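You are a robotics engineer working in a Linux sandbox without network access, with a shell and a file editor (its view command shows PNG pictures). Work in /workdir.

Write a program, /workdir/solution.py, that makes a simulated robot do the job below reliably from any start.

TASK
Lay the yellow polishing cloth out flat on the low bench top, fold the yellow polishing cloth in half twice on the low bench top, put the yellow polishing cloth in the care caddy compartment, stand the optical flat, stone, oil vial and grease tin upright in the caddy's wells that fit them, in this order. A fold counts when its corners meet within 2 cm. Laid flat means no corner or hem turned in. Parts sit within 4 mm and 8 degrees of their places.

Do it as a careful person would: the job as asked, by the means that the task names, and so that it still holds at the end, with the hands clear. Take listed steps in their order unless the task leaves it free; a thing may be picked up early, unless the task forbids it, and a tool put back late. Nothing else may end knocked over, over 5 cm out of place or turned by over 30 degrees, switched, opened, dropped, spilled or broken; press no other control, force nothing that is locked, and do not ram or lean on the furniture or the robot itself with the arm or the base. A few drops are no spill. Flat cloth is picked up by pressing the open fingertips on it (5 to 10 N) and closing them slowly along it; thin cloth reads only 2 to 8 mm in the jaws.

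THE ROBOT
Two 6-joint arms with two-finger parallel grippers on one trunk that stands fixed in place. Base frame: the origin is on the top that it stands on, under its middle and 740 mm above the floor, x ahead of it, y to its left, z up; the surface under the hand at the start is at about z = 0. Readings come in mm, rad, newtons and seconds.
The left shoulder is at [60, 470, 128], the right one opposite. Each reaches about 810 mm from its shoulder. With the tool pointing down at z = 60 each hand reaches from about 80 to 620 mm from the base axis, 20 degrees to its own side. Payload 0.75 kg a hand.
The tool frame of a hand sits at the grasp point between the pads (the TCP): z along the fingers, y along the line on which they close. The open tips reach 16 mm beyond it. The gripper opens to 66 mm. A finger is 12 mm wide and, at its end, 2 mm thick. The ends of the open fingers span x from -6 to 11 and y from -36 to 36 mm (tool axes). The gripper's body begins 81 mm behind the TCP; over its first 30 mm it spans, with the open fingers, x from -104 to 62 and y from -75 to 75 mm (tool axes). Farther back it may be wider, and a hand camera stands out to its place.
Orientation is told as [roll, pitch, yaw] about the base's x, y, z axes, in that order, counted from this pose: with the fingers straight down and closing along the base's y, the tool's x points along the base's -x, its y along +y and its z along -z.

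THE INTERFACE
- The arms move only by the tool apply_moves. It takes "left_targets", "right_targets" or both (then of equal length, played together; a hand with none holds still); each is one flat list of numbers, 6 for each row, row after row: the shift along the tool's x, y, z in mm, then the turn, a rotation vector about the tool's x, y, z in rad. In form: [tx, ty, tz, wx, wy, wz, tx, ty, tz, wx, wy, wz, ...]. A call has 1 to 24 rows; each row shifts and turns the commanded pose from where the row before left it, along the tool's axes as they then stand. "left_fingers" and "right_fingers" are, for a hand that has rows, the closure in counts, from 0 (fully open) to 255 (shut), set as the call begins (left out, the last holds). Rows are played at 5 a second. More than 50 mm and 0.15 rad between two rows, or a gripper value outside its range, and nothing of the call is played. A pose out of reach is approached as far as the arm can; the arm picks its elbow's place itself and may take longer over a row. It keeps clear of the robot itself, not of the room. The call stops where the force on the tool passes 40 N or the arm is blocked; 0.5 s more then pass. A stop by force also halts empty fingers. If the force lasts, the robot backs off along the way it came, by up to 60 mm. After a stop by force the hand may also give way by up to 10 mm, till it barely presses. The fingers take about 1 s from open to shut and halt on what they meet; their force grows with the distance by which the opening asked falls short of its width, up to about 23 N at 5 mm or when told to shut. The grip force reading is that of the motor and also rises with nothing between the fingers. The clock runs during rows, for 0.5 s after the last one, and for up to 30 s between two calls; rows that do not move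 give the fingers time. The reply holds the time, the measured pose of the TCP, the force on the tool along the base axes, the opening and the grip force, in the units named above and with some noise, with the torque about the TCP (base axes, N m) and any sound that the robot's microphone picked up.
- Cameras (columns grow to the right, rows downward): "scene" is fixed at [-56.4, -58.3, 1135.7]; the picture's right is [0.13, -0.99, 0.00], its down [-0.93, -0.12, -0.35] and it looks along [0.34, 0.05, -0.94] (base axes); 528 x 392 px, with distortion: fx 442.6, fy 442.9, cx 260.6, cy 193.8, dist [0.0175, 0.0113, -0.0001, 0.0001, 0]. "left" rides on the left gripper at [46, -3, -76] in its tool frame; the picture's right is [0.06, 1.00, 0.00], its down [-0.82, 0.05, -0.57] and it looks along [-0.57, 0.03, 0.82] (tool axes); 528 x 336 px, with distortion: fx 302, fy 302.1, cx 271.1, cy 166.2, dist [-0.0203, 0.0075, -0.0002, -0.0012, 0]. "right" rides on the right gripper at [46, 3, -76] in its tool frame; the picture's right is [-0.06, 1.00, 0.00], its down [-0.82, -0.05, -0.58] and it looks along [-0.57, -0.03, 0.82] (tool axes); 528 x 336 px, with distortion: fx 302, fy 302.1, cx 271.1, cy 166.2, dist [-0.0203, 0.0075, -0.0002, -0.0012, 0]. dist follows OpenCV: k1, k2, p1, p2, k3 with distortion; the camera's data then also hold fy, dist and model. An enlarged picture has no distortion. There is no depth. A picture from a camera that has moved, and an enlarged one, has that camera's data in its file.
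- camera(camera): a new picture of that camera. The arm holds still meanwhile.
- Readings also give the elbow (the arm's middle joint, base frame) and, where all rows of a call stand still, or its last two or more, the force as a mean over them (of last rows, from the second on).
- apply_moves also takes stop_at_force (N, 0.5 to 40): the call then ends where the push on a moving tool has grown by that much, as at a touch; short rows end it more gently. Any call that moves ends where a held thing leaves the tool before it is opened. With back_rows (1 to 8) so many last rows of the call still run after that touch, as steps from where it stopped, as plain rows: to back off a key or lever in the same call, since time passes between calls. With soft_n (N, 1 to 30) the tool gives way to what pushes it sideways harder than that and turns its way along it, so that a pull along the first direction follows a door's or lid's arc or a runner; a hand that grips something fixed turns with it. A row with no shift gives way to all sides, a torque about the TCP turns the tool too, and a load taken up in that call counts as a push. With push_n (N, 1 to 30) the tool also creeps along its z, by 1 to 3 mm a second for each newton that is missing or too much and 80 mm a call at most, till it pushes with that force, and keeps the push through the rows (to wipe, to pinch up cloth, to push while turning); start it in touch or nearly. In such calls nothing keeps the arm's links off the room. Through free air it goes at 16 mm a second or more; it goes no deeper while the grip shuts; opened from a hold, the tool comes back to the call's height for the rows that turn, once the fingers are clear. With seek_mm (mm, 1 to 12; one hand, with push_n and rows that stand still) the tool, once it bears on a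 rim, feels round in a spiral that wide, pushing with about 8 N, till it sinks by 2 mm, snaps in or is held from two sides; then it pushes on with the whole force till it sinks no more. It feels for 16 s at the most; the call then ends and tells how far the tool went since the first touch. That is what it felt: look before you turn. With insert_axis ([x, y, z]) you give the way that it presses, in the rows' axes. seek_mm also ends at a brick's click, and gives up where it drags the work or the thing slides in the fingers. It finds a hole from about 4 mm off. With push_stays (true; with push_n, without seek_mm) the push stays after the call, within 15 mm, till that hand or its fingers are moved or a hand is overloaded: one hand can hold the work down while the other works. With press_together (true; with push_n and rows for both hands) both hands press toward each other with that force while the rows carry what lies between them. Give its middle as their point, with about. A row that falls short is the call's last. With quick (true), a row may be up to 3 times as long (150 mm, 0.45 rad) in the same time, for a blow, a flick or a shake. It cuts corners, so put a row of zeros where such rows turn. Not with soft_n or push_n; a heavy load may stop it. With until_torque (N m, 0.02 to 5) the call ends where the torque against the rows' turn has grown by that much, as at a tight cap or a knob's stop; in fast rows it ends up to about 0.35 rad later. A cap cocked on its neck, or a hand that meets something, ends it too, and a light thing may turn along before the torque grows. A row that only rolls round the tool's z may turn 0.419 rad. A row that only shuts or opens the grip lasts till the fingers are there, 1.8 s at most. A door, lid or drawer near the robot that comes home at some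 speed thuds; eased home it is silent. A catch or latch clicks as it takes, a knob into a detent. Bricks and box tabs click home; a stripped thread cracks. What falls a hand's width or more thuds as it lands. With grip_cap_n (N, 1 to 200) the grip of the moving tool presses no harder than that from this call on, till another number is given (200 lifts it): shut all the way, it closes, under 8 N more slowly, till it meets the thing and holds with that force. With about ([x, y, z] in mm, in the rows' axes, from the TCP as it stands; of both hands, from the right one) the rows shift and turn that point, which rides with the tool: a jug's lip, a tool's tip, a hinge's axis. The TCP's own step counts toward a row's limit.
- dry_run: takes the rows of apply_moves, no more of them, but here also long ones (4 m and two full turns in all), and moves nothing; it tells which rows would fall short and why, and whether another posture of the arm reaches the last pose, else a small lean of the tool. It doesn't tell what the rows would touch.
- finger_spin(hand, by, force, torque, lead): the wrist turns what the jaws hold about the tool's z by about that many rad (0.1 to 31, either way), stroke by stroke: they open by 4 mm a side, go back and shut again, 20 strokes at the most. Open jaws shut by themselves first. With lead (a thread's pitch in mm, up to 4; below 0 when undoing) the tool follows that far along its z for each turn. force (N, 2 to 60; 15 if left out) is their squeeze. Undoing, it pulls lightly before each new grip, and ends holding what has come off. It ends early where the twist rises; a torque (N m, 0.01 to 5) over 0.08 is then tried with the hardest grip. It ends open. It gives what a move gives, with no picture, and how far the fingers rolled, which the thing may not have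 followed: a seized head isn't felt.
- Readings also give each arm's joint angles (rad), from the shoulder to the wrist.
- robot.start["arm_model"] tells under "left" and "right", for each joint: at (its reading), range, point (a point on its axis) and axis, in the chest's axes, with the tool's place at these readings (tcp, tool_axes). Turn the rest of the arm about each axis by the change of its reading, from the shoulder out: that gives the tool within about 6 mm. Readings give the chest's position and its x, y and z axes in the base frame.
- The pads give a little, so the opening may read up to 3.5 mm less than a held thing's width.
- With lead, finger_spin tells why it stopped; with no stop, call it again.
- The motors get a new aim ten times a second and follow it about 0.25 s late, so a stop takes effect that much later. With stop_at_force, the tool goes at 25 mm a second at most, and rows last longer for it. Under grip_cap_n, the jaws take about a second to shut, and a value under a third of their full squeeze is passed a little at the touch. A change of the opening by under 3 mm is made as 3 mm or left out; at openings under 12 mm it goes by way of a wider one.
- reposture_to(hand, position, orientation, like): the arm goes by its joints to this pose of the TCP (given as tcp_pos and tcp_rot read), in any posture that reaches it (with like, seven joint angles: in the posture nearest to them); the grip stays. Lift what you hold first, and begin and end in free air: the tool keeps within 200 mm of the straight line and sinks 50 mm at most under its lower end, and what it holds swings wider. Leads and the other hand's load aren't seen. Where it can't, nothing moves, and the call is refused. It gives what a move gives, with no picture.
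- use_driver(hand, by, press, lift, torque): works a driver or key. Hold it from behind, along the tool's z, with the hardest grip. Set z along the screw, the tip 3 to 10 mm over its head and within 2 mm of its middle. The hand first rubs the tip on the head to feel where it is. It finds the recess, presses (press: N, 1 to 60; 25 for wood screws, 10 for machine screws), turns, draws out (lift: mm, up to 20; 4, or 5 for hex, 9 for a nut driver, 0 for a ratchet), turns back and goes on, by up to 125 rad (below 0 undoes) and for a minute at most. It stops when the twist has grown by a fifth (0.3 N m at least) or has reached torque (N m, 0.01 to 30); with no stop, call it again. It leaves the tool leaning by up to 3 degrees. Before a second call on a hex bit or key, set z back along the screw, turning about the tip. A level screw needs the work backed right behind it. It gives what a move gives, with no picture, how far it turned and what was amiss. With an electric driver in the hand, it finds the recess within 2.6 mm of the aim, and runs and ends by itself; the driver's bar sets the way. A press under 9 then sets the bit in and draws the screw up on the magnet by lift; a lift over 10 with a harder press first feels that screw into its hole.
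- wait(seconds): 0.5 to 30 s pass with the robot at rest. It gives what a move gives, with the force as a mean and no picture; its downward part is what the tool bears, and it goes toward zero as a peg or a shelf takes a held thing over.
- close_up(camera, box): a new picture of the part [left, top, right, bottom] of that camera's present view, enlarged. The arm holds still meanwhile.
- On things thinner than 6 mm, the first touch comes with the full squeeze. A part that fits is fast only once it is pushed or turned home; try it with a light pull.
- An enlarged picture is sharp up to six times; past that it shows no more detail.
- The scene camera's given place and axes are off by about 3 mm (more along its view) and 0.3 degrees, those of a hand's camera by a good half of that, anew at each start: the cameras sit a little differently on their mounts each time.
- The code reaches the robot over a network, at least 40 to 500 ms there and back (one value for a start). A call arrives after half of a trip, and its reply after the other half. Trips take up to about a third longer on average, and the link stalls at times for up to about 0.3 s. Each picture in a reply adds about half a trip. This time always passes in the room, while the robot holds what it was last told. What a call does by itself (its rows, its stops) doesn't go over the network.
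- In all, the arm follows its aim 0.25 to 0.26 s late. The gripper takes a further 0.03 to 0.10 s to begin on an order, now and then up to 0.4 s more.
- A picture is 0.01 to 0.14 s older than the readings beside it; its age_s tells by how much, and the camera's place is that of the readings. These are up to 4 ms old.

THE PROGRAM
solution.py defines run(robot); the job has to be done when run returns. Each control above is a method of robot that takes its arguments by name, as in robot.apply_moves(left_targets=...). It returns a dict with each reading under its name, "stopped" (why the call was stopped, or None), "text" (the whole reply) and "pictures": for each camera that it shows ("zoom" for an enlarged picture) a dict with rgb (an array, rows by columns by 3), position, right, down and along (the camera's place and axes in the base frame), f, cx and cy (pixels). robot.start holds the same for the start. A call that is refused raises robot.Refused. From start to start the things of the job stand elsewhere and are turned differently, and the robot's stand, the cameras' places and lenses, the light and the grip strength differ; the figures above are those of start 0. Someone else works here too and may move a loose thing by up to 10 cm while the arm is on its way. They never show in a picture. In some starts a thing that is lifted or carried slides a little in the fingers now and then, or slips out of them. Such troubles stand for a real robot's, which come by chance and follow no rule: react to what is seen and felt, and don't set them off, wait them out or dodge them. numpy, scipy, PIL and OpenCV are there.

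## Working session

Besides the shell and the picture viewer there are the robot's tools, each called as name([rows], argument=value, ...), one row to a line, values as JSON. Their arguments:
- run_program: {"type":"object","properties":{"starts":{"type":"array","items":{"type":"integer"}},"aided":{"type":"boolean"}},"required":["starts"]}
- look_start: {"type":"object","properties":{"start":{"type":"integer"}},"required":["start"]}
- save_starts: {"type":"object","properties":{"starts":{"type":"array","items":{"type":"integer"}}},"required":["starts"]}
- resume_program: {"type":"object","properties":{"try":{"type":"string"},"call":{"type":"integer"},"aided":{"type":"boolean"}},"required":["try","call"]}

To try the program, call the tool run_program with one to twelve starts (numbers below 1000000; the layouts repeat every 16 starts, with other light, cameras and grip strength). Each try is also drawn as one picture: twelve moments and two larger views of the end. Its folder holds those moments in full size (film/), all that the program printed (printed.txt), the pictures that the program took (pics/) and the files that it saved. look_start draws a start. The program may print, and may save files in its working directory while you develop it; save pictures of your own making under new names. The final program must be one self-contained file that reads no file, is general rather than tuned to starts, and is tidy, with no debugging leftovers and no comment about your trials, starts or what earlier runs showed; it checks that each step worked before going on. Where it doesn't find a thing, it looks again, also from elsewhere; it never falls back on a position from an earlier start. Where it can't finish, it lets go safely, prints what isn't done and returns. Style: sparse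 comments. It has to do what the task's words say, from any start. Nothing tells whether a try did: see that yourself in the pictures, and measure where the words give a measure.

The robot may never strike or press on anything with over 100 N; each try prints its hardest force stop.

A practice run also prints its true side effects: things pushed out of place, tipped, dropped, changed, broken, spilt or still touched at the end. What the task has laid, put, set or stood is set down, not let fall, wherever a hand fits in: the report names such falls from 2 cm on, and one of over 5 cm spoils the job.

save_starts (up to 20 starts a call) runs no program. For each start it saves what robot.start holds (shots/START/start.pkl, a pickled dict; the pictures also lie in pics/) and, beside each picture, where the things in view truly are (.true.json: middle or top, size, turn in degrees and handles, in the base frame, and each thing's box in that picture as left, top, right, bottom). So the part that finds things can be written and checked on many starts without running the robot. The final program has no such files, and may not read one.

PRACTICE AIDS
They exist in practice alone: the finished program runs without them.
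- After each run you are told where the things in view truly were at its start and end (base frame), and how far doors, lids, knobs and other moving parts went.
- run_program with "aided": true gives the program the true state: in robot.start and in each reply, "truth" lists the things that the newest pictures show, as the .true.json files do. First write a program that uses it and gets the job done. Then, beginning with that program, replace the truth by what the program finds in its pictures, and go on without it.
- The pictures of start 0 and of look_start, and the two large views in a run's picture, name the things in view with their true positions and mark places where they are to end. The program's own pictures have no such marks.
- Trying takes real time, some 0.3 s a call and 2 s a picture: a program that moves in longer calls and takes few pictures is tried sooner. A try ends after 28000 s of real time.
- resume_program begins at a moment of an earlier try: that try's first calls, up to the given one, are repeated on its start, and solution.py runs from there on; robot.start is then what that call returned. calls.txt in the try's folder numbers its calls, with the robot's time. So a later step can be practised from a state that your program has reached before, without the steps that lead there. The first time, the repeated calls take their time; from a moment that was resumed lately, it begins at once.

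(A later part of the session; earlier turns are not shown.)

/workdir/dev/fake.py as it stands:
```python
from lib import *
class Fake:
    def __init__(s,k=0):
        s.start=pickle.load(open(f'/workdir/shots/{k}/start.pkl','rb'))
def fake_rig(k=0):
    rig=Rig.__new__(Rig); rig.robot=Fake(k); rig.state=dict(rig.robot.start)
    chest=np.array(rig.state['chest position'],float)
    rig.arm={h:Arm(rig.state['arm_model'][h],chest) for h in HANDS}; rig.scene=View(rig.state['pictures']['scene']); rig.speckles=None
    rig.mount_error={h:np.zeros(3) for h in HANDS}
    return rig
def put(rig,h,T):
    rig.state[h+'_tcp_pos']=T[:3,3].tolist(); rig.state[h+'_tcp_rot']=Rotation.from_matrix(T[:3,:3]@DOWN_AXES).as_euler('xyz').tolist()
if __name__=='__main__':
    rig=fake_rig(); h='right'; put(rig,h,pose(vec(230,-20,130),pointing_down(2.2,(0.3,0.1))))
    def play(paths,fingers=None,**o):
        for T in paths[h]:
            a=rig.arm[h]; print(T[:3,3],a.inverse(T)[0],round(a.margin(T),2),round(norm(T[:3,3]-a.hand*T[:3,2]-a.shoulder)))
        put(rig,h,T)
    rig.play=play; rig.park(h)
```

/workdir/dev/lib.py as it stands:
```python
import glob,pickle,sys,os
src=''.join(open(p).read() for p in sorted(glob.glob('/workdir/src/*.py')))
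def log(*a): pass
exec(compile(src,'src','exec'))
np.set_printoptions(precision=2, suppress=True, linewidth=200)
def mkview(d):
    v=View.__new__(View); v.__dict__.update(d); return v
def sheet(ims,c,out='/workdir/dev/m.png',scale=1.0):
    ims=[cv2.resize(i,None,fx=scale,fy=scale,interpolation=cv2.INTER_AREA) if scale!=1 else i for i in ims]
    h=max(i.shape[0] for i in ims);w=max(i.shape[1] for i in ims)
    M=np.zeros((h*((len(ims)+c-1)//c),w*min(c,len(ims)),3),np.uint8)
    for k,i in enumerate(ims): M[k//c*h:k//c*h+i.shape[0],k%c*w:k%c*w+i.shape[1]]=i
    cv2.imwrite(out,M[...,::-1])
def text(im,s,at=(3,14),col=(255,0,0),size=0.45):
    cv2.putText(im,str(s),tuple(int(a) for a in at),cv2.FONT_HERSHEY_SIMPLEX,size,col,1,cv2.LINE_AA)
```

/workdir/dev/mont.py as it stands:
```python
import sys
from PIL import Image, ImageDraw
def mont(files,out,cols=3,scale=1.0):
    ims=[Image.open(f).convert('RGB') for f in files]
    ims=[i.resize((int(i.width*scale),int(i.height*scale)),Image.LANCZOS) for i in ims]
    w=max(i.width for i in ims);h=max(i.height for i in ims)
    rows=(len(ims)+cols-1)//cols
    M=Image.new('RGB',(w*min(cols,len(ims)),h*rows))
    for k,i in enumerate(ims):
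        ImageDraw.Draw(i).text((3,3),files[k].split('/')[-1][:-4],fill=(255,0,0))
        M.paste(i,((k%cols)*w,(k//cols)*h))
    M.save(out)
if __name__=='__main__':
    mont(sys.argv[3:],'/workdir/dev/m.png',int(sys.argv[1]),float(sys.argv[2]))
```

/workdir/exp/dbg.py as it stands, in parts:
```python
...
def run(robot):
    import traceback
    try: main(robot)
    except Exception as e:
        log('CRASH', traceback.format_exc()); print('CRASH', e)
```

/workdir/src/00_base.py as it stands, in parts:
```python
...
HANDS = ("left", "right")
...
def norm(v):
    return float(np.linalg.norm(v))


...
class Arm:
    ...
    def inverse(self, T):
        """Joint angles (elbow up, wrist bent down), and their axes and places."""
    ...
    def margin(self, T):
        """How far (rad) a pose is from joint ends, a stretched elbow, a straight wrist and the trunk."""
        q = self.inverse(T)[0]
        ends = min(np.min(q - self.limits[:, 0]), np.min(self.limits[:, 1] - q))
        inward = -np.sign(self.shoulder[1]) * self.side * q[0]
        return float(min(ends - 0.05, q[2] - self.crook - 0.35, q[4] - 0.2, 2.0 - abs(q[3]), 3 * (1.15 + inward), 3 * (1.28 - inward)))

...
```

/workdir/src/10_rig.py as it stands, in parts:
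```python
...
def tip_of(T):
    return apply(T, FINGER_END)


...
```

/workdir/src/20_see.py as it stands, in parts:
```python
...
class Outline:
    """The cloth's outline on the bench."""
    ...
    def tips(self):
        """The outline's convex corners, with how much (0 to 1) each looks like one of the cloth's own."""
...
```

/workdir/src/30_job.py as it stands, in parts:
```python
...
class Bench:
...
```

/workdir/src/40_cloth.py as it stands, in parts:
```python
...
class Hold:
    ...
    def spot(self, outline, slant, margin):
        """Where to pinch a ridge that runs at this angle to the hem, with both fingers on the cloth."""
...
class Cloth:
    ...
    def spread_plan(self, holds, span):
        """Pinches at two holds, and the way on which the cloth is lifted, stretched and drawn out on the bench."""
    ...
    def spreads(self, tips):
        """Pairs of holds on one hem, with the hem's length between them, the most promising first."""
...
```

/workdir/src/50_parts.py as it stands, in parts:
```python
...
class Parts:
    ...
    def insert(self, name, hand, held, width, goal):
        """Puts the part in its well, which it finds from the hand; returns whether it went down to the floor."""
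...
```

View /workdir/dev/m.png

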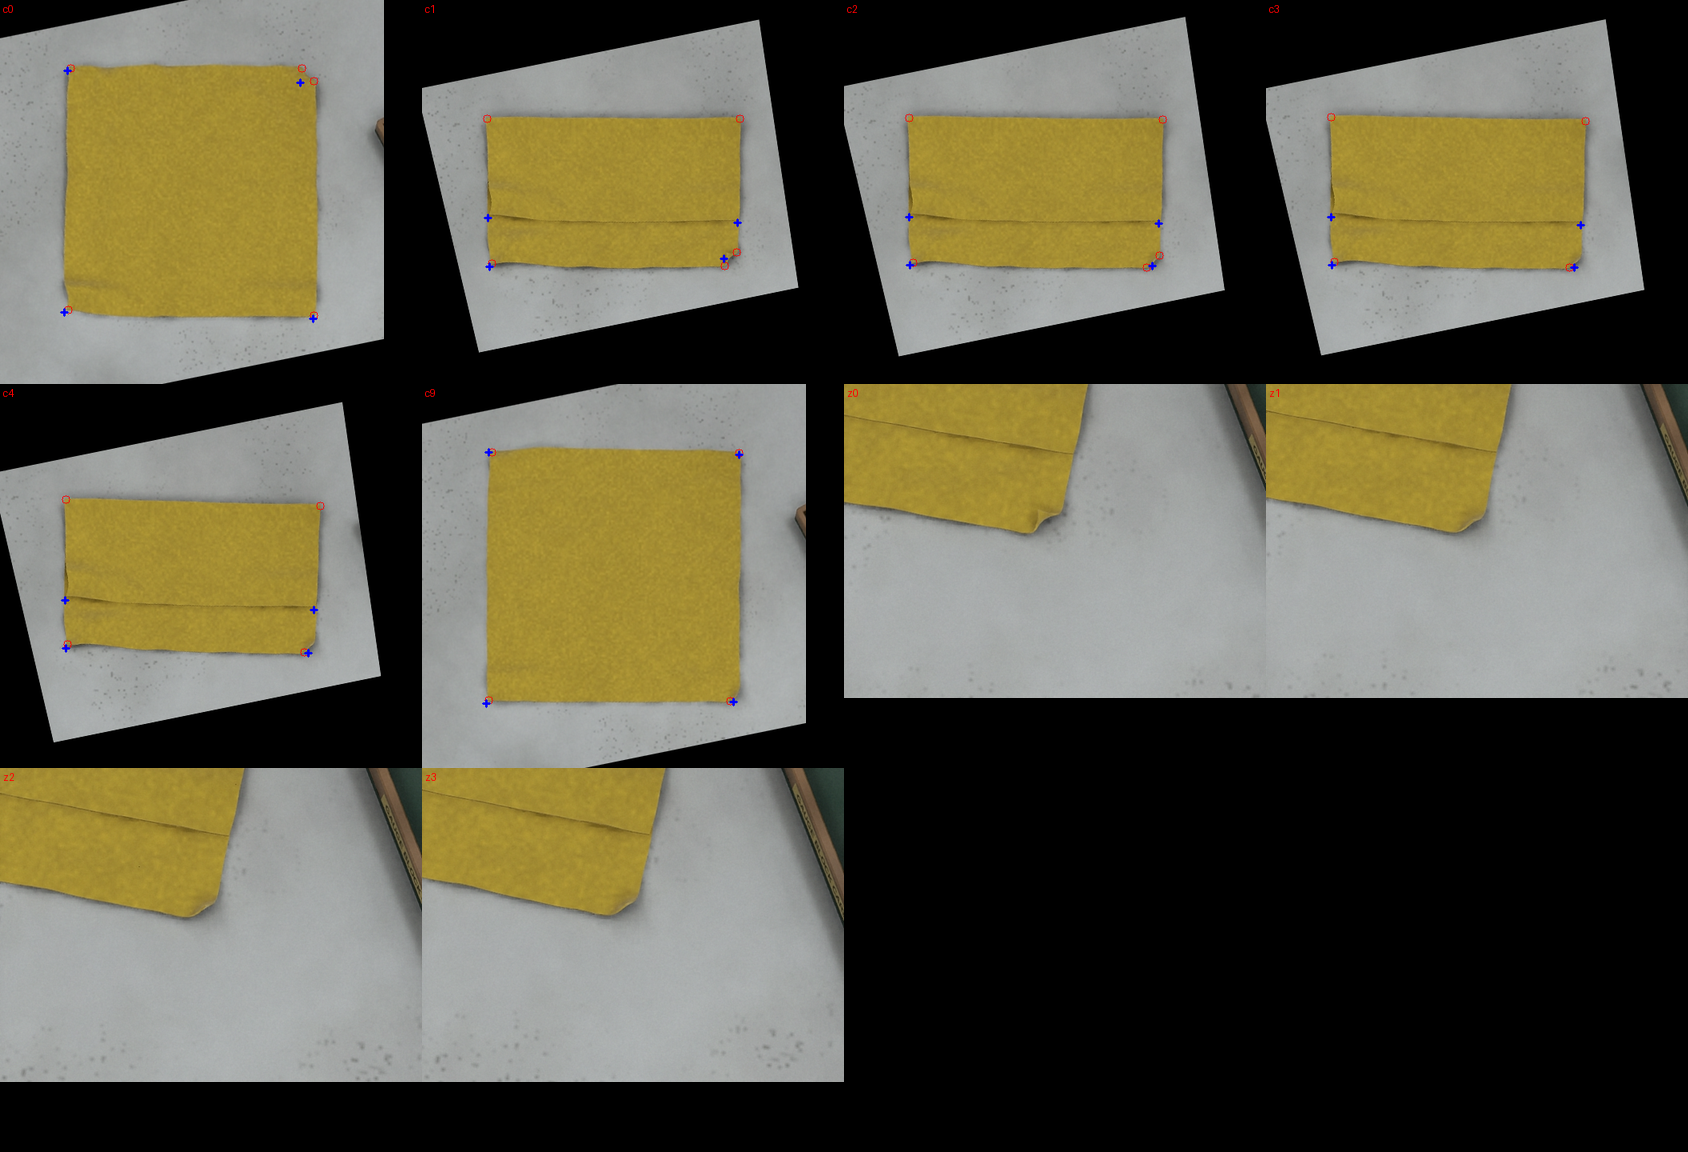

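```bash
cd /workdir
ls -d runs/06[12]*; for d in runs/06[12]*; do cut -c1-330 $d/log.txt; done | head -70
```

```text
runs/061_start9
runs/062_start9
[234. -44.  12.] 143.8108317749058
start [[383, 102, 8], [378, 109, 1], [379, -206, 1], [364, -210, 5]] [ 235.7 -187.8   10.3] outer 145 inner 130 3.0 [ 0. -0. -1.]
(25, 10, 5) [[384, 102, 8], [378, 109, 1], [380, -206, 1], [364, -210, 6]] [ 288.8 -167.9   39.8] outer 106 inner 93 3.0 [ 0.  0. -1.]
(67, 15, 8) [[384, 102, 8], [378, 109, 1], [381, -205, 1], [371, -194, 16]] [356.8 -97.1  45.6] outer 119 inner 102 3.0 [-0. -0. -1.]
(105, 22, 7) [[383, 102, 8], [378, 109, 1], [436, -101, 3], [427, -59, 1]] [355.9 -10.   63.2] outer 135 inner 106 3.0 [ 0. -0. -1.]
(135, 31, 3) [[383, 102, 8], [378, 109, 1], [430, 10, 2], [400, 42, 1]] [317.9  39.9  77.8] outer 139 inner 112 3.0 [ 0.1  0.1 -1. ]
(150, 32, 1) [[383, 103, 8], [377, 109, 1], [411, 58, 2], [380, 80, 6]] [295.5  61.2  77.3] outer 138 inner 112 3.0 [ 0.1  0.1 -1. ]
(163, 31, 0) [[382, 104, 7], [376, 111, 1], [385, 98, 8], [339, 115, 4]] [270.1  73.2  84.6] outer 140 inner 114 3.0 [ 0.1  0.2 -1. ]
(170, 22, 0) [[381, 105, 6], [376, 112, 1], [371, 123, 6], [328, 132, 1]] [259.   88.8  81.4] outer 139 inner 114 3.0 [ 0.1  0.2 -1. ]
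(176, 12, 0) [[381, 105, 6], [376, 112, 1], [370, 124, 5], [328, 133, 1]] [244.6  94.5  42. ] outer 134 inner 101 3.0 [-0.   0.2 -1. ]
(180, 0, 0) [[381, 106, 6], [376, 112, 1], [370, 126, 4], [329, 135, 1]] [234.  100.8  14.5] outer 139 inner 102 3.0 [-0.1  0.2 -1. ]
(150, 31, 1, 0.3) [[383, 103, 8], [378, 109, 1], [412, 61, 2], [383, 83, 6]] [293.3  61.5  73.8] outer 139 inner 114 max 59
(160, 4, 0, 0.35) [[383, 106, 5], [376, 112, 1], [412, 90, 1], [385, 106, 7]] [286.1  93.   40.6] outer 132 inner 105 max 42
pin [ 1.1 -2.5  1.2]
(170, 0, 0, 0.3) [[384, 105, 1], [377, 110, 0], [413, 89, 4], [385, 105, 1]] [263.7  95.3  11.9] outer 150 inner 122 max 42
(180, -1, 0, 0.25) [[381, 102, 1], [374, 107, 0], [388, 91, 3], [382, 102, 1]] [247.9  96.4   8.4] outer 140 inner 134 max 21
(186, -1, 0, 0.25) [[374, 95, 1], [368, 100, 0], [377, 83, 3], [376, 95, 1]] [236.7  95.3   4.7] outer 141 inner 139 max 19
free [[341, 124, 4], [335, 128, 1], [347, 130, 7], [337, 128, 4]] [198.1 101.2  61.5] outer 161 inner 153 max 12
f [[341, 124, 4], [335, 128, 1], [347, 130, 7], [337, 128, 4]] sides [ 7.8 13.6 10.6  5.7] 0.26 top 24.0
f area 24739 t 538.5 call 29
```

```bash
cd /workdir; for s in 0 1 4 6 8 12; do grep -A9 -B3 "fold bias" runs/063_start$s/log.txt | grep -E "^c[0-9]+ \[|bias|hung|laid|left|rolled|^f[0-9]+ \[" | cut -c1-200; echo; done
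```

```text
c04 [[183, 116, 3], [170, -194, 1], [487, -202, 1], [495, 110, 2]] sides [310.3 317.1 312.1 312.1] 1.0 top 8.0
 fold bias -0.2
  pinch [('left', array([-1. , -1.7, -0.7]), 3.0), ('right', array([-0.7, -0.3, -0.6]), 3.2)]
   hung [[406, 116, 42], [412, -198, 39], [422, -197, 38], [423, 116, 42]] [2.8, 2.8] [[409, 98, 182], [409, -189, 180]]
   laid [[367, 117, 1], [371, -199, 1], [380, -200, 3], [381, 115, 5]] [2.8, 2.8] [[238, 97, 8], [237, -189, 10]]
   left [[370, 115, 1], [371, -199, 1], [379, -200, 3], [384, 113, 6]] [35.8, 2.8] [[201, 718, 229], [237, -189, 10]]
   rolled [[366, 122, 1], [376, 109, 8], [370, 125, 4], [376, 123, 3]] [35.8, 2.8] [[201, 718, 231], [234, 103, 14]]
f05 [[367, 122, 1], [376, 108, 8], [370, 125, 5], [376, 123, 2]] sides [18.1 18.3  7.   9.1] 0.26 top 25.0
c05 [[367, 122, 1], [376, 108, 8], [370, 125, 5], [376, 123, 2]] sides [18.1 18.3  7.   9.1] 0.26 top 25.0

c06 [[539, 108, 1], [544, -202, 2], [236, -204, 7], [229, 109, 1]] sides [310.  308.  313.1 310. ] 0.98 top 11.0
 fold bias 1.7
  pinch [('left', array([-0.4, -0.1, -0.2]), 2.8), ('right', array([-1.2,  0.9, -1.1]), 3.1)]
   hung [[408, 104, 44], [409, -212, 39], [398, -207, 45], [407, 104, 49]] [2.8, 2.8] [[409, 98, 184], [407, -186, 180]]
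   laid [[375, 101, 1], [378, -215, 1], [367, -209, 1], [363, 103, 4]] [2.8, 2.8] [[237, 96, 8], [238, -188, 10]]
   left [[375, 101, 1], [377, -215, 1], [367, -209, 1], [365, 102, 3]] [35.7, 2.8] [[200, 717, 230], [238, -188, 11]]
   rolled [[367, 117, 1], [370, 99, 2], [370, 90, 11], [355, 119, 1]] [35.7, 2.8] [[201, 718, 233], [235, 101, 14]]
f07 [[367, 117, 1], [370, 98, 2], [370, 90, 10], [355, 119, 1]] sides [19.3 11.3 33.9 12.2] 0.27 top 25.0
c07 [[367, 117, 1], [370, 98, 2], [370, 90, 10], [355, 119, 1]] sides [19.3 11.3 33.9 12.2] 0.27 top 25.0

c05 [[230, -197, 9], [544, -198, 1], [549, 108, 2], [236, 117, 10]] sides [314.1 306.  313.2 314.1] 0.99 top 10.0
 fold bias -4.9
  pinch [('left', array([-3. , -1. , -1.5]), 2.8), ('right', array([-0.1,  2.6,  0.3]), 5.9)]
   hung [[394, -198, 57], [407, -206, 35], [411, 106, 29], [396, 109, 61]] [2.8, 2.8] [[409, 98, 184], [408, -188, 180]]
   laid [[352, -209, 1], [354, -212, 1], [363, 103, 1], [360, 105, 1]] [2.8, 2.8] [[238, 98, 7], [240, -188, 12]]
   left [[352, -209, 1], [353, -212, 1], [363, 103, 1], [360, 105, 1]] [35.8, 2.8] [[203, 718, 234], [239, -189, 12]]
   rolled [[355, 99, 32], [360, 108, 23], [336, 140, 3], [325, 138, 1]] [35.8, 2.8] [[202, 717, 235], [232, 99, 11]]
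f06 [[356, 99, 32], [362, 108, 23], [336, 140, 2], [325, 138, 1]] sides [14.1 46.3 11.2 58.7] 0.28 top 32.0
c06 [[356, 99, 32], [362, 108, 23], [336, 140, 2], [325, 138, 1]] sides [14.1 46.3 11.2 58.7] 0.28 top 32.0

c09 [[169, 91, 7], [139, -218, 7], [451, -255, 2], [480, 56, 8]] sides [310.5 314.2 312.4 313. ] 0.99 top 9.0
 fold bias 2.4
  pinch [('left', array([-3.5, -1.8, -1.2]), 2.6), ('right', array([-1.7,  1.1, -1.4]), 2.6)]
   hung [[409, 84, 43], [391, -226, 41], [413, -243, 58], [428, 66, 43]] [2.6, 2.6] [[409, 60, 182], [409, -223, 176]]
   laid [[374, 78, 4], [344, -206, 1], [358, -250, 6], [382, 62, 10]] [2.6, 2.6] [[234, 56, 7], [236, -226, 13]]
   left [[374, 78, 4], [344, -206, 1], [358, -251, 6], [382, 62, 10]] [35.7, 2.6] [[200, 716, 231], [235, -227, 13]]
   rolled [[372, 81, 2], [352, 63, 26], [357, 106, 1], [379, 67, 8]] [35.7, 2.9] [[200, 717, 233], [232, 64, 6]]
f10 [[373, 80, 3], [352, 62, 26], [357, 106, 1], [379, 66, 8]] sides [36.  50.9 46.2 16. ] 0.27 top 26.0

c03 [[509, -202, 1], [509, 110, 1], [193, 114, 2], [201, -193, 13]] sides [312.  316.  307.3 308.4] 0.99 top 13.0
 fold bias -4.9
  pinch [('left', array([-3.2, -0. , -1.5]), 3.5), ('right', array([ 1. , -0.5, -1.2]), 2.8)]
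   hung [[417, -206, 43], [411, 109, 28], [396, 128, 62], [393, -181, 45]] [2.4, 2.4] [[408, 101, 185], [406, -188, 180]]
   laid [[374, -208, 1], [330, 97, 1], [293, 116, 1], [342, -183, 1]] [2.1, 2.8] [[236, 97, 7], [238, -186, 10]]
   left [[374, -208, 1], [331, 97, 1], [296, 117, 1], [341, -182, 1]] [36.0, 2.8] [[201, 718, 230], [238, -187, 10]]
   rolled [[351, 149, 1], [307, 122, 1], [275, 133, 1], [359, 109, 25]] [36.0, 2.4] [[201, 718, 232], [233, 97, 9]]
f04 [[352, 149, 1], [308, 122, 1], [275, 134, 1], [360, 108, 25]] sides [51.6 35.1 92.1 48.2] 0.27 top 25.0
c04 [[352, 149, 1], [308, 122, 1], [275, 134, 1], [360, 108, 25]] sides [51.6 35.1 92.1 48.2] 0.27 top 25.0
c11 [[446, -199, 1], [131, -196, 3], [138, 118, 1], [448, 112, 1]] sides [315.  314.1 310.1 311. ] 0.99 top 8.0
 fold bias 1.3
  pinch [('left', array([-1.2,  1.5, -1.5]), 2.8), ('right', array([-1.1, -0.2, -0.9]), 2.8)]
   hung [[422, -196, 39], [411, -197, 39], [412, 118, 43], [414, 115, 47]] [2.8, 2.4] [[409, 99, 182], [408, -190, 178]]
   laid [[379, -197, 2], [368, -199, 1], [369, 117, 1], [375, 117, 1]] [2.8, 2.4] [[235, 99, 9], [237, -188, 10]]
   left [[378, -197, 2], [368, -199, 1], [369, 117, 1], [375, 117, 1]] [35.7, 2.4] [[200, 719, 232], [237, -188, 10]]
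   rolled [[355, 136, 6], [368, 118, 8], [364, 126, 1], [369, 126, 3]] [35.7, 2.4] [[200, 718, 234], [233, 100, 13]]
f12 [[356, 136, 6], [368, 118, 8], [364, 126, 1], [369, 126, 3]] sides [21.7 11.4  5.4 16.7] 0.26 top 25.0
c12 [[356, 136, 6], [368, 118, 8], [364, 126, 1], [369, 126, 3]] sides [21.7 11.4  5.4 16.7] 0.26 top 25.0

c11 [[544, -193, 5], [544, 113, 3], [234, 127, 3], [230, -184, 3]] sides [306.  310.3 311.  314.1] 0.99 top 11.0
 fold bias -2.8
  pinch [('left', array([ 0.3, -0.6, -1.3]), 3.2), ('right', array([-1.6,  1.8, -1.9]), 3.0)]
   hung [[413, -211, 56], [415, 105, 44], [399, 119, 46], [407, -193, 41]] [2.9, 2.9] [[408, 94, 183], [408, -186, 180]]
   laid [[371, -210, 4], [380, 106, 7], [370, 120, 1], [374, -195, 1]] [3.0, 3.0] [[239, 96, 7], [238, -184, 10]]
   left [[370, -211, 4], [380, 105, 7], [370, 120, 1], [374, -195, 1]] [35.9, 3.0] [[202, 719, 233], [238, -185, 11]]
   rolled [[360, 134, 1], [379, 107, 5], [369, 121, 1], [377, 105, 7]] [35.9, 2.9] [[202, 718, 234], [236, 97, 13]]
f12 [[360, 134, 1], [379, 107, 6], [369, 121, 1], [376, 105, 7]] sides [33.4 17.9 18.5 33.7] 0.27 top 30.0
c12 [[360, 134, 1], [379, 107, 6], [369, 121, 1], [376, 105, 7]] sides [33.4 17.9 18.5 33.7] 0.27 top 30.0
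```

```bash
cd /workdir; for s in 5 11 3 13; do echo "== $s"; grep -v -E "area|quad|hung|down|spot|^(left|right) True|^tow|grip|towed|^caddy" runs/063_start$s/log.txt | cut -c1-170 | head -34; done
```

```text
== 5
c00 [[534, 423, 1], [481, 524, 1], [548, 390, 8], [447, 286, 1]] sides [114.1 150.  145.1 162.3] 0.21 top 54.0
 lift left [467.9 439.8   0. ]
  pinch [('left', array([-0.9,  2. ,  2.6]), 3.5)]
  catch [(array([351.5, -59.7, 412.6]), 16.68604785809724), (array([375.9, -11.1, 431.4]), 0.07636310165137056), (array([359.7, -42.3, 422.5]), 16.632475885071585)]
  caught 1.6 [-4.2 21.  17.8]
  hand over
  catch [(array([302.7,  24.8, 260. ]), 0.8679394253428456), (array([281.8,  -3.6, 269.1]), 20.06535701033732), (array([319.2,  48.9, 274.4]), 25.825777387334934)]
  caught 1.6 [ -4.  -18.6  16.7]
  draw -1 300.99726663622056 -45 [0.09, 0.11]
c01 [[214, 143, 8], [352, 11, 10], [189, -219, 19], [276, -12, 1]] sides [191.  282.  225.3 167.1] 0.39 top 41.0
 lift right [ 217.4 -186.1    0. ]
  pinch [('right', array([ 2.8, -2.5, -0.1]), 2.7)]
  catch [(array([304.4,  23.8, 246.2]), 0.13395250801358918)]
  caught 2.4 [ -3.6 -21.2  18.2]
  draw 1 307.96007811386136 -45 [0.08, 0.08]
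c02 [[533, 136, 1], [400, -27, 4], [513, -243, 12], [338, -39, 2]] sides [210.4 243.9 269.  262. ] 0.44 top 45.0
 pair 4.2 [342.4 -42. ] [ 486.5 -171.7] 194 False
 pair 3.9 [342.4 -42. ] [487.   92.3] 197 False
 lift right [384.4 -40.7   0. ]
  pinch [('right', array([ 1.4, -1.1, -0.6]), 2.4)]
  catch [(array([370.5,  32.1, 237.9]), 0.6311065791388997)]
  caught 2.2 [ -3.7 -18.9  19.7]
  draw -1 320.43383863133636 -45 [0.09, 0.11]
c03 [[369, -35, 8], [199, 123, 1], [361, -18, 12], [196, -232, 1]] sides [232.2 215.  270.4 262.3] 0.39 top 41.0
 pair 5.3 [ 199.3 -232.2] [373.1 -37.4] 313 True
  plan (array([0., 0.]), array([-0.2,  0. ]), np.float64(1.0), np.float64(42.0)) 0.0
  pinch [('left', array([-3. , -3.4,  1.5]), 5.7), ('right', array([-0.1, -0.1,  0.2]), 4.3)]
c04 [[299, -99, 4], [261, -19, 9], [502, 87, 4], [531, -174, 6]] sides [ 88.7 263.3 262.6 243.8] 0.61 top 36.0
 pair 4.2 [504.7  84.6] [271.5  14.2] 244 True
  plan (array([0., 0.]), array([0.4, 0.4]), np.float64(-1.0), np.float64(73.0)) 0.0
  pinch [('left', array([13. , -0.2,  2.4]), 3.0), ('right', array([1.6, 2.1, 3.6]), 2.7)]
c05 [[470, -238, 11], [204, -190, 12], [177, 74, 1], [481, 66, 13]] sides [270.3 265.6 304.3 304.2] 0.89 top 20.0
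 pair 7.1 [487.2  64. ] [180.3  69.6] 313 True
  plan (array([0., 0.]), array([ 0.4, -0.2]), np.float64(-1.0), np.float64(91.0)) 0.0
== 11
c00 [[570, 465, 1], [501, 567, 1], [591, 447, 1], [498, 327, 1]] sides [123.1 150.  151.8 155.7] 0.21 top 63.0
 lift left [498.7 525.7   0. ]
  pinch [('left', array([-0.5, -0.4,  1.6]), 7.1)]
  catch []
  catch []
  catch [(array([317.6, -22.4, 389.5]), 1.68034516025449)]
  caught 6.5 [-2.9 21.9 18. ]
  hand over
  catch [(array([267.6, -34.9, 250.2]), 0.8455775586053379)]
  caught 1.5 [ -4.5 -21.7  15.4]
  draw -1 317.88212671256974 -45 [0.09, 0.11]
c01 [[399, -58, 11], [188, 120, 11], [411, -93, 1], [214, -240, 4]] sides [276.1 308.5 245.8 259.6] 0.45 top 42.0
 pair 5.5 [ 184.  -238.6] [404.7 -84.7] 313 False
 pair 4.8 [404.7 -84.7] [ 188.9 -232.3] 261 False
 lift left [205.3  95.8   0. ]
  pinch [('left', array([ 3.6,  4.4, -1.6]), 3.7)]
  catch [(array([309.8, -63.1, 254. ]), 5.665791099114351)]
  caught 2.7 [-2.6 19.5 17.2]
  draw 1 303.63994077849617 -45 [0.08, 0.08]
c02 [[455, -47, 3], [517, 125, 1], [483, -58, 1], [541, -193, 1]] sides [182.8 186.1 146.9 169.5] 0.33 top 57.0
 lift left [500.2  80.5   0. ]
  pinch [('left', array([4.6, 0.7, 2.8]), 3.4)]
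  catch [(array([297.1, -39.7, 323. ]), 4.307166034920049)]
  caught 4.4 [-4.4 21.1 17.6]
  hand over
  catch [(array([332.7,  68.6, 236.4]), 6.730309711622724)]
  caught 1.7 [ -3.9 -20.6  16.1]
  draw -1 322.14980400513605 -45 [0.09, 0.11]
c03 [[379, -96, 20], [203, 118, 23], [427, -74, 1], [194, -241, 13]] sides [277.1 295.8 286.9 235.2] 0.43 top 40.0
 pair 5.5 [ 189.7 -231.3] [420.8 -65.9] 313 False
 pair 4.2 [420.8 -65.9] [ 243.5 -204.9] 225 False
 pair 4.2 [420.8 -65.9] [273.7  76.2] 205 False
 lift left [213.5  92.1   0. ]
  pinch [('left', array([ 1.2,  3.5, -1.4]), 1.9)]
== 3
c00 [[598, 403, 3], [514, 431, 1], [492, 428, 34], [562, 249, 1]] sides [ 88.6  39.8 195.  158.2] 0.24 top 59.0
 lift left [553.5 276.8   0. ]
  pinch [('left', array([-1.8, -2. ,  1.1]), 3.8)]
  catch [(array([306.2,  24.1, 261.7]), 4.577536871378717), (array([306. ,  15.9, 281.6]), 44.19625934340027)]
  caught 1.4 [-3.2 20.6 16.8]
  draw -1 299.5105056184116 -45 [0.09, 0.11]
c01 [[373, -1, 32], [187, -172, 7], [348, 20, 27], [225, 74, 9]] sides [253.9 251.4 135.5 167.5] 0.38 top 37.0
 pair 4.4 [378.1   4.5] [221.2 140.5] 313 True
  plan (array([0., 0.]), array([ 0. , -0.3]), np.float64(1.0), np.float64(-49.0)) 0.0
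  pinch [('left', array([-2.4,  0. ,  0.4]), 5.3), ('right', array([-3.2,  2.9,  1.5]), 3.1)]
    STOP 112 stopped in row 24 (left hand): the force on the tool passed its limit at 40 N (the readings are from after the stop); the commanded pose is now the measured 
c02 [[158, -164, 13], [74, -124, 5], [175, -110, 1], [176, 46, 1]] sides [ 93.4 102.  156.  211.1] 0.27 top 37.0
 lift left [147.8  53.2   0. ]
  pinch [('left', array([-4.8, -2.5,  2.7]), 3.6)]
  catch [(array([389.1, -23. , 253.4]), 15.308618572721253)]
  caught 1.7 [-3.1 20.  18.1]
  draw 1 306.66806723225034 -45 [0.08, 0.08]
c03 [[378, -38, 1], [562, -195, 12], [389, 49, 1], [515, 87, 33]] sides [242.1 299.3 135.4 188.2] 0.41 top 60.0
 lift right [ 553.5 -155.8    0. ]
  pinch [('right', array([4.4, 7. , 2.2]), 2.2)]
  catch [(array([374.2,  50.5, 240.7]), 0.6082571123571985)]
  caught 2.4 [ -4.1 -20.5  20.9]
  draw -1 312.6840829747281 -45 [0.09, 0.11]
c04 [[386, -74, 9], [202, -244, 1], [384, -27, 5], [168, 108, 1]] sides [250.6 283.2 254.7 284.1] 0.46 top 38.0
 pair 5.9 [ 197.6 -242.9] [378.9 -26.6] 313 True
  plan (array([0., 0.]), array([-0.2,  0. ]), np.float64(1.0), np.float64(40.0)) 0.0
  pinch [('left', array([-3.5, -4.3,  0.7]), 3.4), ('right', array([-1.8, -0.7,  0.2]), 2.4)]
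c05 [[383, -216, 1], [500, -229, 6], [472, 72, 1], [256, 19, 22]] sides [117.8 302.3 223.4 267.9] 0.66 top 32.0
 pair 5.9 [495.6  77.7] [ 498.2 -227.9] 313 True
  plan (array([0., 0.]), array([0.2, 0. ]), np.float64(1.0), np.float64(-0.0)) 0.0
  pinch [('left', array([ 1.4, -3.6,  1.3]), 6.2), ('right', array([0.2, 1. , 0. ]), 9.4)]
c06 [[382, -124, 10], [498, -197, 6], [501, 85, 2], [282, 42, 21]] sides [137.1 282.  224.  194.1] 0.66 top 44.0
 pair 5.9 [523.   92.9] [ 521.9 -205.9] 313 True
  plan (array([0., 0.]), array([0.2, 0. ]), np.float64(1.0), np.float64(0.0)) 0.0
== 13
c00 [[530, 388, 1], [440, 444, 1], [528, 427, 6], [465, 230, 1]] sides [106.   89.8 206.9 170.8] 0.22 top 49.0
 lift left [494.8 267.4   0. ]
  pinch [('left', array([-1.1,  1.7,  0.8]), 7.9)]
  catch [(array([360.8, -32.7, 278.7]), 10.44443262266501), (array([366.7, -20.3, 281.2]), 16.28844451760691)]
  caught 2.4 [-2.4 20.  17.9]
  hand over
  catch [(array([314.7,  37.2, 309.9]), 0.6455796024483792)]
  caught 5.2 [ -4.3 -19.2  18. ]
  hand over
  catch [(array([329.9, -54.2, 350.8]), 0.00194194215828211)]
  caught 1.8 [-3.3 18.  19.5]
  hand over
  catch [(array([402.3,  27.4, 331.9]), 0.004969397473096402), (array([ 345.3, -118.2,  351.6]), 73.5581922306331)]
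  caught 2.5 [ -5.7 -19.4  20.3]
  hand over
  catch [(array([392. ,  -5.3, 284.6]), 3.9074725374313273)]
  caught 2.3 [-5.6 19.4 15.8]
  hand over
FAILED the left hand cannot reach [281. 174. 224.]
```

```bash
cd /workdir; python3 dev/mont.py 6 0.55 runs/063_start13/low0[1-9].png runs/063_start13/low1[0-5].png runs/063_start5/low0[4-6].png runs/063_start11/low0[1-9].png runs/063_start11/low10.png; ls runs/063_start13/pics | head -80 | tr '\n' ' '
```

```text
000_left.json 000_left.png 000_right.json 000_right.png 000_scene.json 000_scene.png 001_scene.json 001_scene.png 004_scene.json 004_scene.png 005_zoom.json 005_zoom.png 006_zoom.json 006_zoom.png 007_zoom.json 007_zoom.png 008_zoom.json 008_zoom.png 009_zoom.json 009_zoom.png 010_zoom.json 010_zoom.png 011_zoom.json 011_zoom.png 012_zoom.json 012_zoom.png 013_zoom.json 013_zoom.png 014_zoom.json 014_zoom.png 015_zoom.json 015_zoom.png 016_zoom.json 016_zoom.png 017_zoom.json 017_zoom.png 018_zoom.json 018_zoom.png 019_zoom.json 019_zoom.png 020_zoom.json 020_zoom.png 021_zoom.json 021_zoom.png 022_zoom.json 022_zoom.png 026_left.json 026_left.png 027_left.json 027_left.png 031_left.json 031_left.png 035_left.json 035_left.png 043_right.json 043_right.png 044_right.json 044_right.png 048_right.json 048_right.png 052_right.json 052_right.png 057_scene.json 057_scene.png 058_zoom.json 058_zoom.png 059_scene.json 059_scene.png 060_zoom.json 060_zoom.png 061_zoom.json 061_zoom.png 062_zoom.json 062_zoom.png 063_zoom.json 063_zoom.png 064_zoom.json 064_zoom.png 065_zoom.json 065_zoom.png 
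```

View /workdir/dev/m.png

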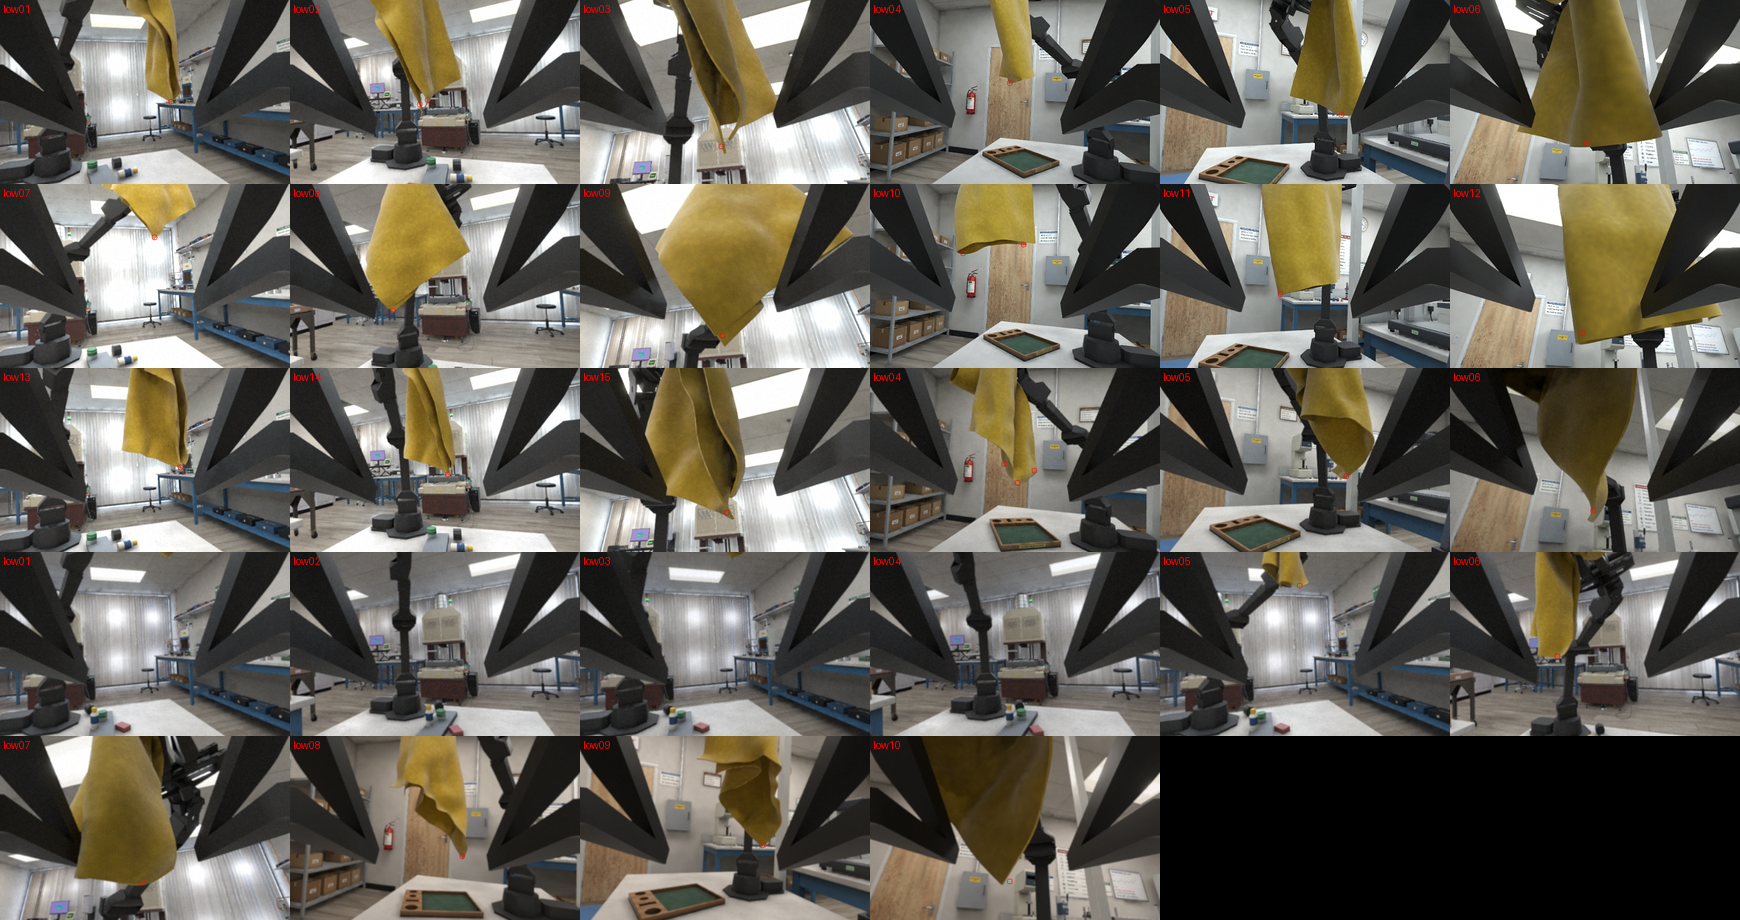

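```bash
cd /workdir; cat > dev/splan.py <<'E'
import sys,time
sys.path.insert(0,'dev')
from fake import *
import lib
def load(run,c):
    rig=fake_rig(int(run.split('start')[1])%16); bench=Bench(rig)
    bench.home,bench.caddy,bench.board,bench.parts,y=pickle.load(open(f'runs/{run}/bench.pkl','rb'))
    cloth=Cloth(bench); d,w,T=pickle.load(open(f'runs/{run}/{c}.pkl','rb')); cloth.outline=Outline(mkview(d))
    return cloth,T
if __name__=='__main__':
  for a in sys.argv[1:]:
    cloth,T=load(*a.split('/')); tips=cloth.outline.tips(); own=np.array(T['cloth']['own_corners'])
    print(a,cloth.y,[(t['at'].round().tolist(),round(t['own'],2),[len(t['hems'][w]) for w in (1,-1)],int(np.linalg.norm(own[:,:2]-t['at'],axis=1).min())) for t in tips])
    for worth,holds,span in cloth.spreads(tips)[:5]:
        t=time.time(); plan=cloth.spread_plan(holds,span)
        print('  ',round(worth,1),holds[0].place.round(),holds[1].place.round(),round(span),bool(plan),round(time.time()-t,1),[[h.spot(cloth.outline,s,0) is not None for s in np.radians((0,30,-30,60,-60,90))] for h in holds])
E
python3 dev/splan.py 063_start11/c01 063_start11/c03 063_start5/c01 063_start5/c02 063_start3/c03 063_start11/c02 063_start15/c01 063_start0/c01
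```

```text
063_start11/c01 -45 [([184.0, -239.0], 0.52, [30, 30], 29), ([208.0, -230.0], 0.13, [30, 30], 11), ([405.0, -85.0], 0.95, [36, 282], 10), ([181.0, 127.0], 0.26, [30, 30], 10)]
   5.5 [ 184. -239.] [405. -85.] 313 False 0.5 [[True, True, True, True, True, True], [True, True, True, True, True, True]]
   4.7 [405. -85.] [ 189. -232.] 261 False 0.5 [[True, True, True, True, True, True], [True, True, True, True, True, True]]
063_start11/c03 -45 [([190.0, -231.0], 0.53, [30, 30], 10), ([421.0, -66.0], 0.95, [216, 237], 10), ([192.0, 126.0], 0.37, [30, 30], 13)]
   5.6 [ 190. -231.] [421. -66.] 313 False 0.5 [[True, True, True, True, True, True], [True, True, True, True, True, True]]
   4.2 [421. -66.] [ 244. -205.] 225 False 0.5 [[True, True, True, True, True, True], [True, True, True, True, True, True]]
   4.1 [421. -66.] [274.  76.] 205 False 0.6 [[True, True, True, True, True, True], [True, True, True, True, True, True]]
063_start5/c01 -45 [([197.0, -220.0], 0.15, [168, 30], 8), ([331.0, -147.0], 0.1, [30, 126], 145), ([372.0, -0.0], 0.02, [30, 30], 23), ([365.0, 34.0], 0.05, [108, 30], 26), ([218.0, 140.0], 0.29, [30, 30], 4), ([182.0, 112.0], 0.47, [30, 30], 44)]
063_start5/c02 -45 [([342.0, -42.0], 0.91, [204, 210], 5), ([521.0, -243.0], 0.24, [30, 30], 7), ([544.0, -226.0], 0.02, [30, 30], 35), ([590.0, 117.0], 0.18, [30, 30], 59), ([537.0, 132.0], 0.28, [30, 30], 5)]
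   4.1 [342. -42.] [ 486. -172.] 194 False 1.2 [[True, True, True, True, True, True], [True, True, True, True, True, True]]
   4.0 [342. -42.] [487.  92.] 197 False 0.3 [[True, True, True, True, True, True], [True, True, True, True, True, True]]
063_start3/c03 -45 [([364.0, -30.0], 0.25, [174, 30], 16), ([565.0, -194.0], 0.2, [30, 30], 2), ([571.0, 107.0], 0.17, [45, 30], 59), ([539.0, 155.0], 0.29, [30, 54], 72), ([386.0, 48.0], 0.8, [30, 48], 3)]
063_start11/c02 -45 [([390.0, -113.0], 0.04, [147, 30], 92), ([560.0, -171.0], 0.46, [30, 30], 29), ([554.0, 73.0], 0.01, [30, 30], 63), ([501.0, 127.0], 0.1, [30, 30], 15), ([412.0, 20.0], 0.02, [30, 30], 79)]
063_start15/c01 -45 [([180.0, -240.0], 0.26, [303, 30], 14), ([396.0, -44.0], 0.95, [297, 297], 2), ([178.0, 142.0], 0.15, [30, 30], 24)]
   6.1 [ 180. -240.] [396. -44.] 313 True 0.1 [[True, True, True, True, True, True], [True, True, True, True, True, True]]
   5.9 [396. -44.] [ 180. -240.] 313 True 0.1 [[True, True, True, True, True, True], [True, True, True, True, True, True]]
   4.9 [396. -44.] [187. 138.] 277 True 0.2 [[True, True, True, True, True, True], [True, True, True, True, True, True]]
063_start0/c01 -45 [([191.0, -181.0], 0.43, [216, 30], 25), ([370.0, -22.0], 0.4, [30, 30], 32), ([343.0, 23.0], 0.12, [30, 30], 3), ([213.0, 128.0], 0.08, [30, 30], 26), ([168.0, 100.0], 0.0, [30, 30], 57)]
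```

```bash
cd /workdir; cat > /tmp/d.py <<'E'
import sys; sys.path.insert(0,'/workdir/dev')
from splan import *
import lib
for a in ['063_start11/c01','063_start11/c03','063_start5/c02']:
    cloth,T=load(*a.split('/')); tips=cloth.outline.tips()
    worth,holds,span=cloth.spreads(tips)[0]
    n=[0]; old=cloth.hauls
    def hauls(grips,stations,slants=None):
        ways=old(grips,stations,slants); n[0]+=1
        if n[0]<4:
            for h in HANDS:
                m=[cloth.rig.arm[h].margin(T) for T in ways[h]]; k=int(np.argmin(m))
                print('  ',h,k,round(m[k],2),tip_of(ways[h][k]).round(),cloth.rig.arm[h].inverse(ways[h][k])[0])
            print('   apart',np.array(list(map(hands_apart,*ways.values()))).round())
        return ways
    cloth.hauls=hauls; cloth.spread_plan(holds,span); print(a,n)
print(cloth.rig.arm['left'].limits)
E
python3 /tmp/d.py
```

```text
   left 17 0.16 [150.  89. 271.] [1.23 0.13 1.22 0.2  1.78 0.22]
   right 12 0.16 [ 120. -179.  335.] [ 1.23 -0.13  1.32  0.22  1.95 -0.26]
   apart [20. 20. 20. 20. 20. 11.  2.  0.  0.  0. 10. 30. 51. 51. 51. 51. 51. 41. 34. 32. 32. 32. 32. 32. 32. 32. 32. 32. 32. 32. 32. 32. 32.]
   left 21 -0.13 [277.  89. 197.] [ 1.05  0.27  1.27 -0.    1.61 -3.14]
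   right 12 0.16 [ 120. -179.  335.] [ 1.23 -0.13  1.32  0.22  1.95 -0.26]
   apart [58. 58. 58. 59. 60. 45. 38. 30. 22. 34. 50. 71. 92. 92. 92. 92. 92. 83. 75. 72. 72. 72. 72. 72. 72. 72. 72. 72. 72. 72. 72. 72. 72.]
   left 17 0.16 [150.  89. 271.] [1.23 0.13 1.22 0.2  1.78 0.22]
   right 12 0.16 [ 120. -179.  335.] [ 1.23 -0.13  1.32  0.22  1.95 -0.26]
   apart [42. 42. 42. 42. 42. 25. 10.  0.  0.  0. 10. 30. 51. 51. 51. 51. 51. 41. 34. 32. 32. 32. 32. 32. 32. 32. 32. 32. 32. 32. 32. 32. 32.]
063_start11/c01 [30]
   left 11 0.15 [149.  76. 311.] [1.23 0.23 0.95 0.24 1.95 0.27]
   right 17 0.15 [ 150. -171.  271.] [ 1.23 -0.13  1.53  0.08  1.75 -0.33]
   apart [16. 16. 16. 16. 16.  7.  0.  0.  0.  0.  0. 17. 36. 36. 36. 36. 36. 26. 19. 16. 16. 16. 16. 16. 16. 16. 16. 16. 17. 17. 16. 16. 16.]
   left 21 -0.12 [277.  81. 197.] [ 1.06  0.29  1.23 -0.    1.62 -3.13]
   right 17 0.15 [ 150. -171.  271.] [ 1.23 -0.13  1.53  0.08  1.75 -0.33]
   apart [30. 30. 30. 30. 31. 28. 25. 22. 17. 27. 41. 59. 77. 77. 77. 77. 77. 67. 60. 56. 56. 56. 56. 56. 56. 56. 56. 56. 56. 56. 56. 56. 56.]
   left 21 -0.12 [277.  81. 197.] [ 1.06  0.29  1.23 -0.    1.62 -3.13]
   right 17 0.15 [ 150. -171.  271.] [ 1.23 -0.13  1.53  0.08  1.75 -0.33]
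   apart [47. 47. 47. 47. 47. 38. 32. 25. 17. 27. 41. 59. 77. 77. 77. 77. 77. 67. 60. 56. 56. 56. 56. 56. 56. 56. 56. 56. 56. 56. 56. 56. 56.]
063_start11/c03 [30]
   left 28 0.25 [230.  38.  22.] [ 1.2   0.49  1.51 -0.    1.14 -0.37]
   right 15 0.29 [ 580. -128.  295.] [0.58 0.46 0.84 0.   1.1  2.15]
   apart [27. 27. 30. 29. 31. 34. 40. 52. 53. 68. 81. 91. 97. 94. 92. 90. 87. 81. 74. 64. 53. 24. 10.  0.  0.  0.  0.  0.  0.  0.  0.  0.  0.]
   left 28 0.25 [230.  38.  22.] [ 1.2   0.49  1.51 -0.    1.14 -0.37]
   right 15 0.29 [ 580. -128.  295.] [0.58 0.46 0.84 0.   1.1  2.15]
   apart [29. 29. 29. 29. 29. 21. 33. 49. 53. 68. 81. 91. 97. 94. 92. 90. 87. 81. 74. 64. 53. 24. 10.  0.  0.  0.  0.  0.  0.  0.  0.  0.  0.]
   left 28 0.25 [230.  38.  22.] [ 1.2   0.49  1.51 -0.    1.14 -0.37]
   right 15 0.29 [ 580. -128.  295.] [0.58 0.46 0.84 0.   1.1  2.15]
   apart [50. 50. 50. 49. 49. 35. 42. 53. 53. 68. 81. 91. 97. 94. 92. 90. 87. 81. 74. 64. 53. 24. 10.  0.  0.  0.  0.  0.  0.  0.  0.  0.  0.]
063_start5/c02 [30]
[[-3.05  3.05]
 [-1.82  1.22]
 [ 0.03  3.11]
 [-3.05  3.05]
 [-1.83  2.2 ]
 [-3.05  3.05]]
```

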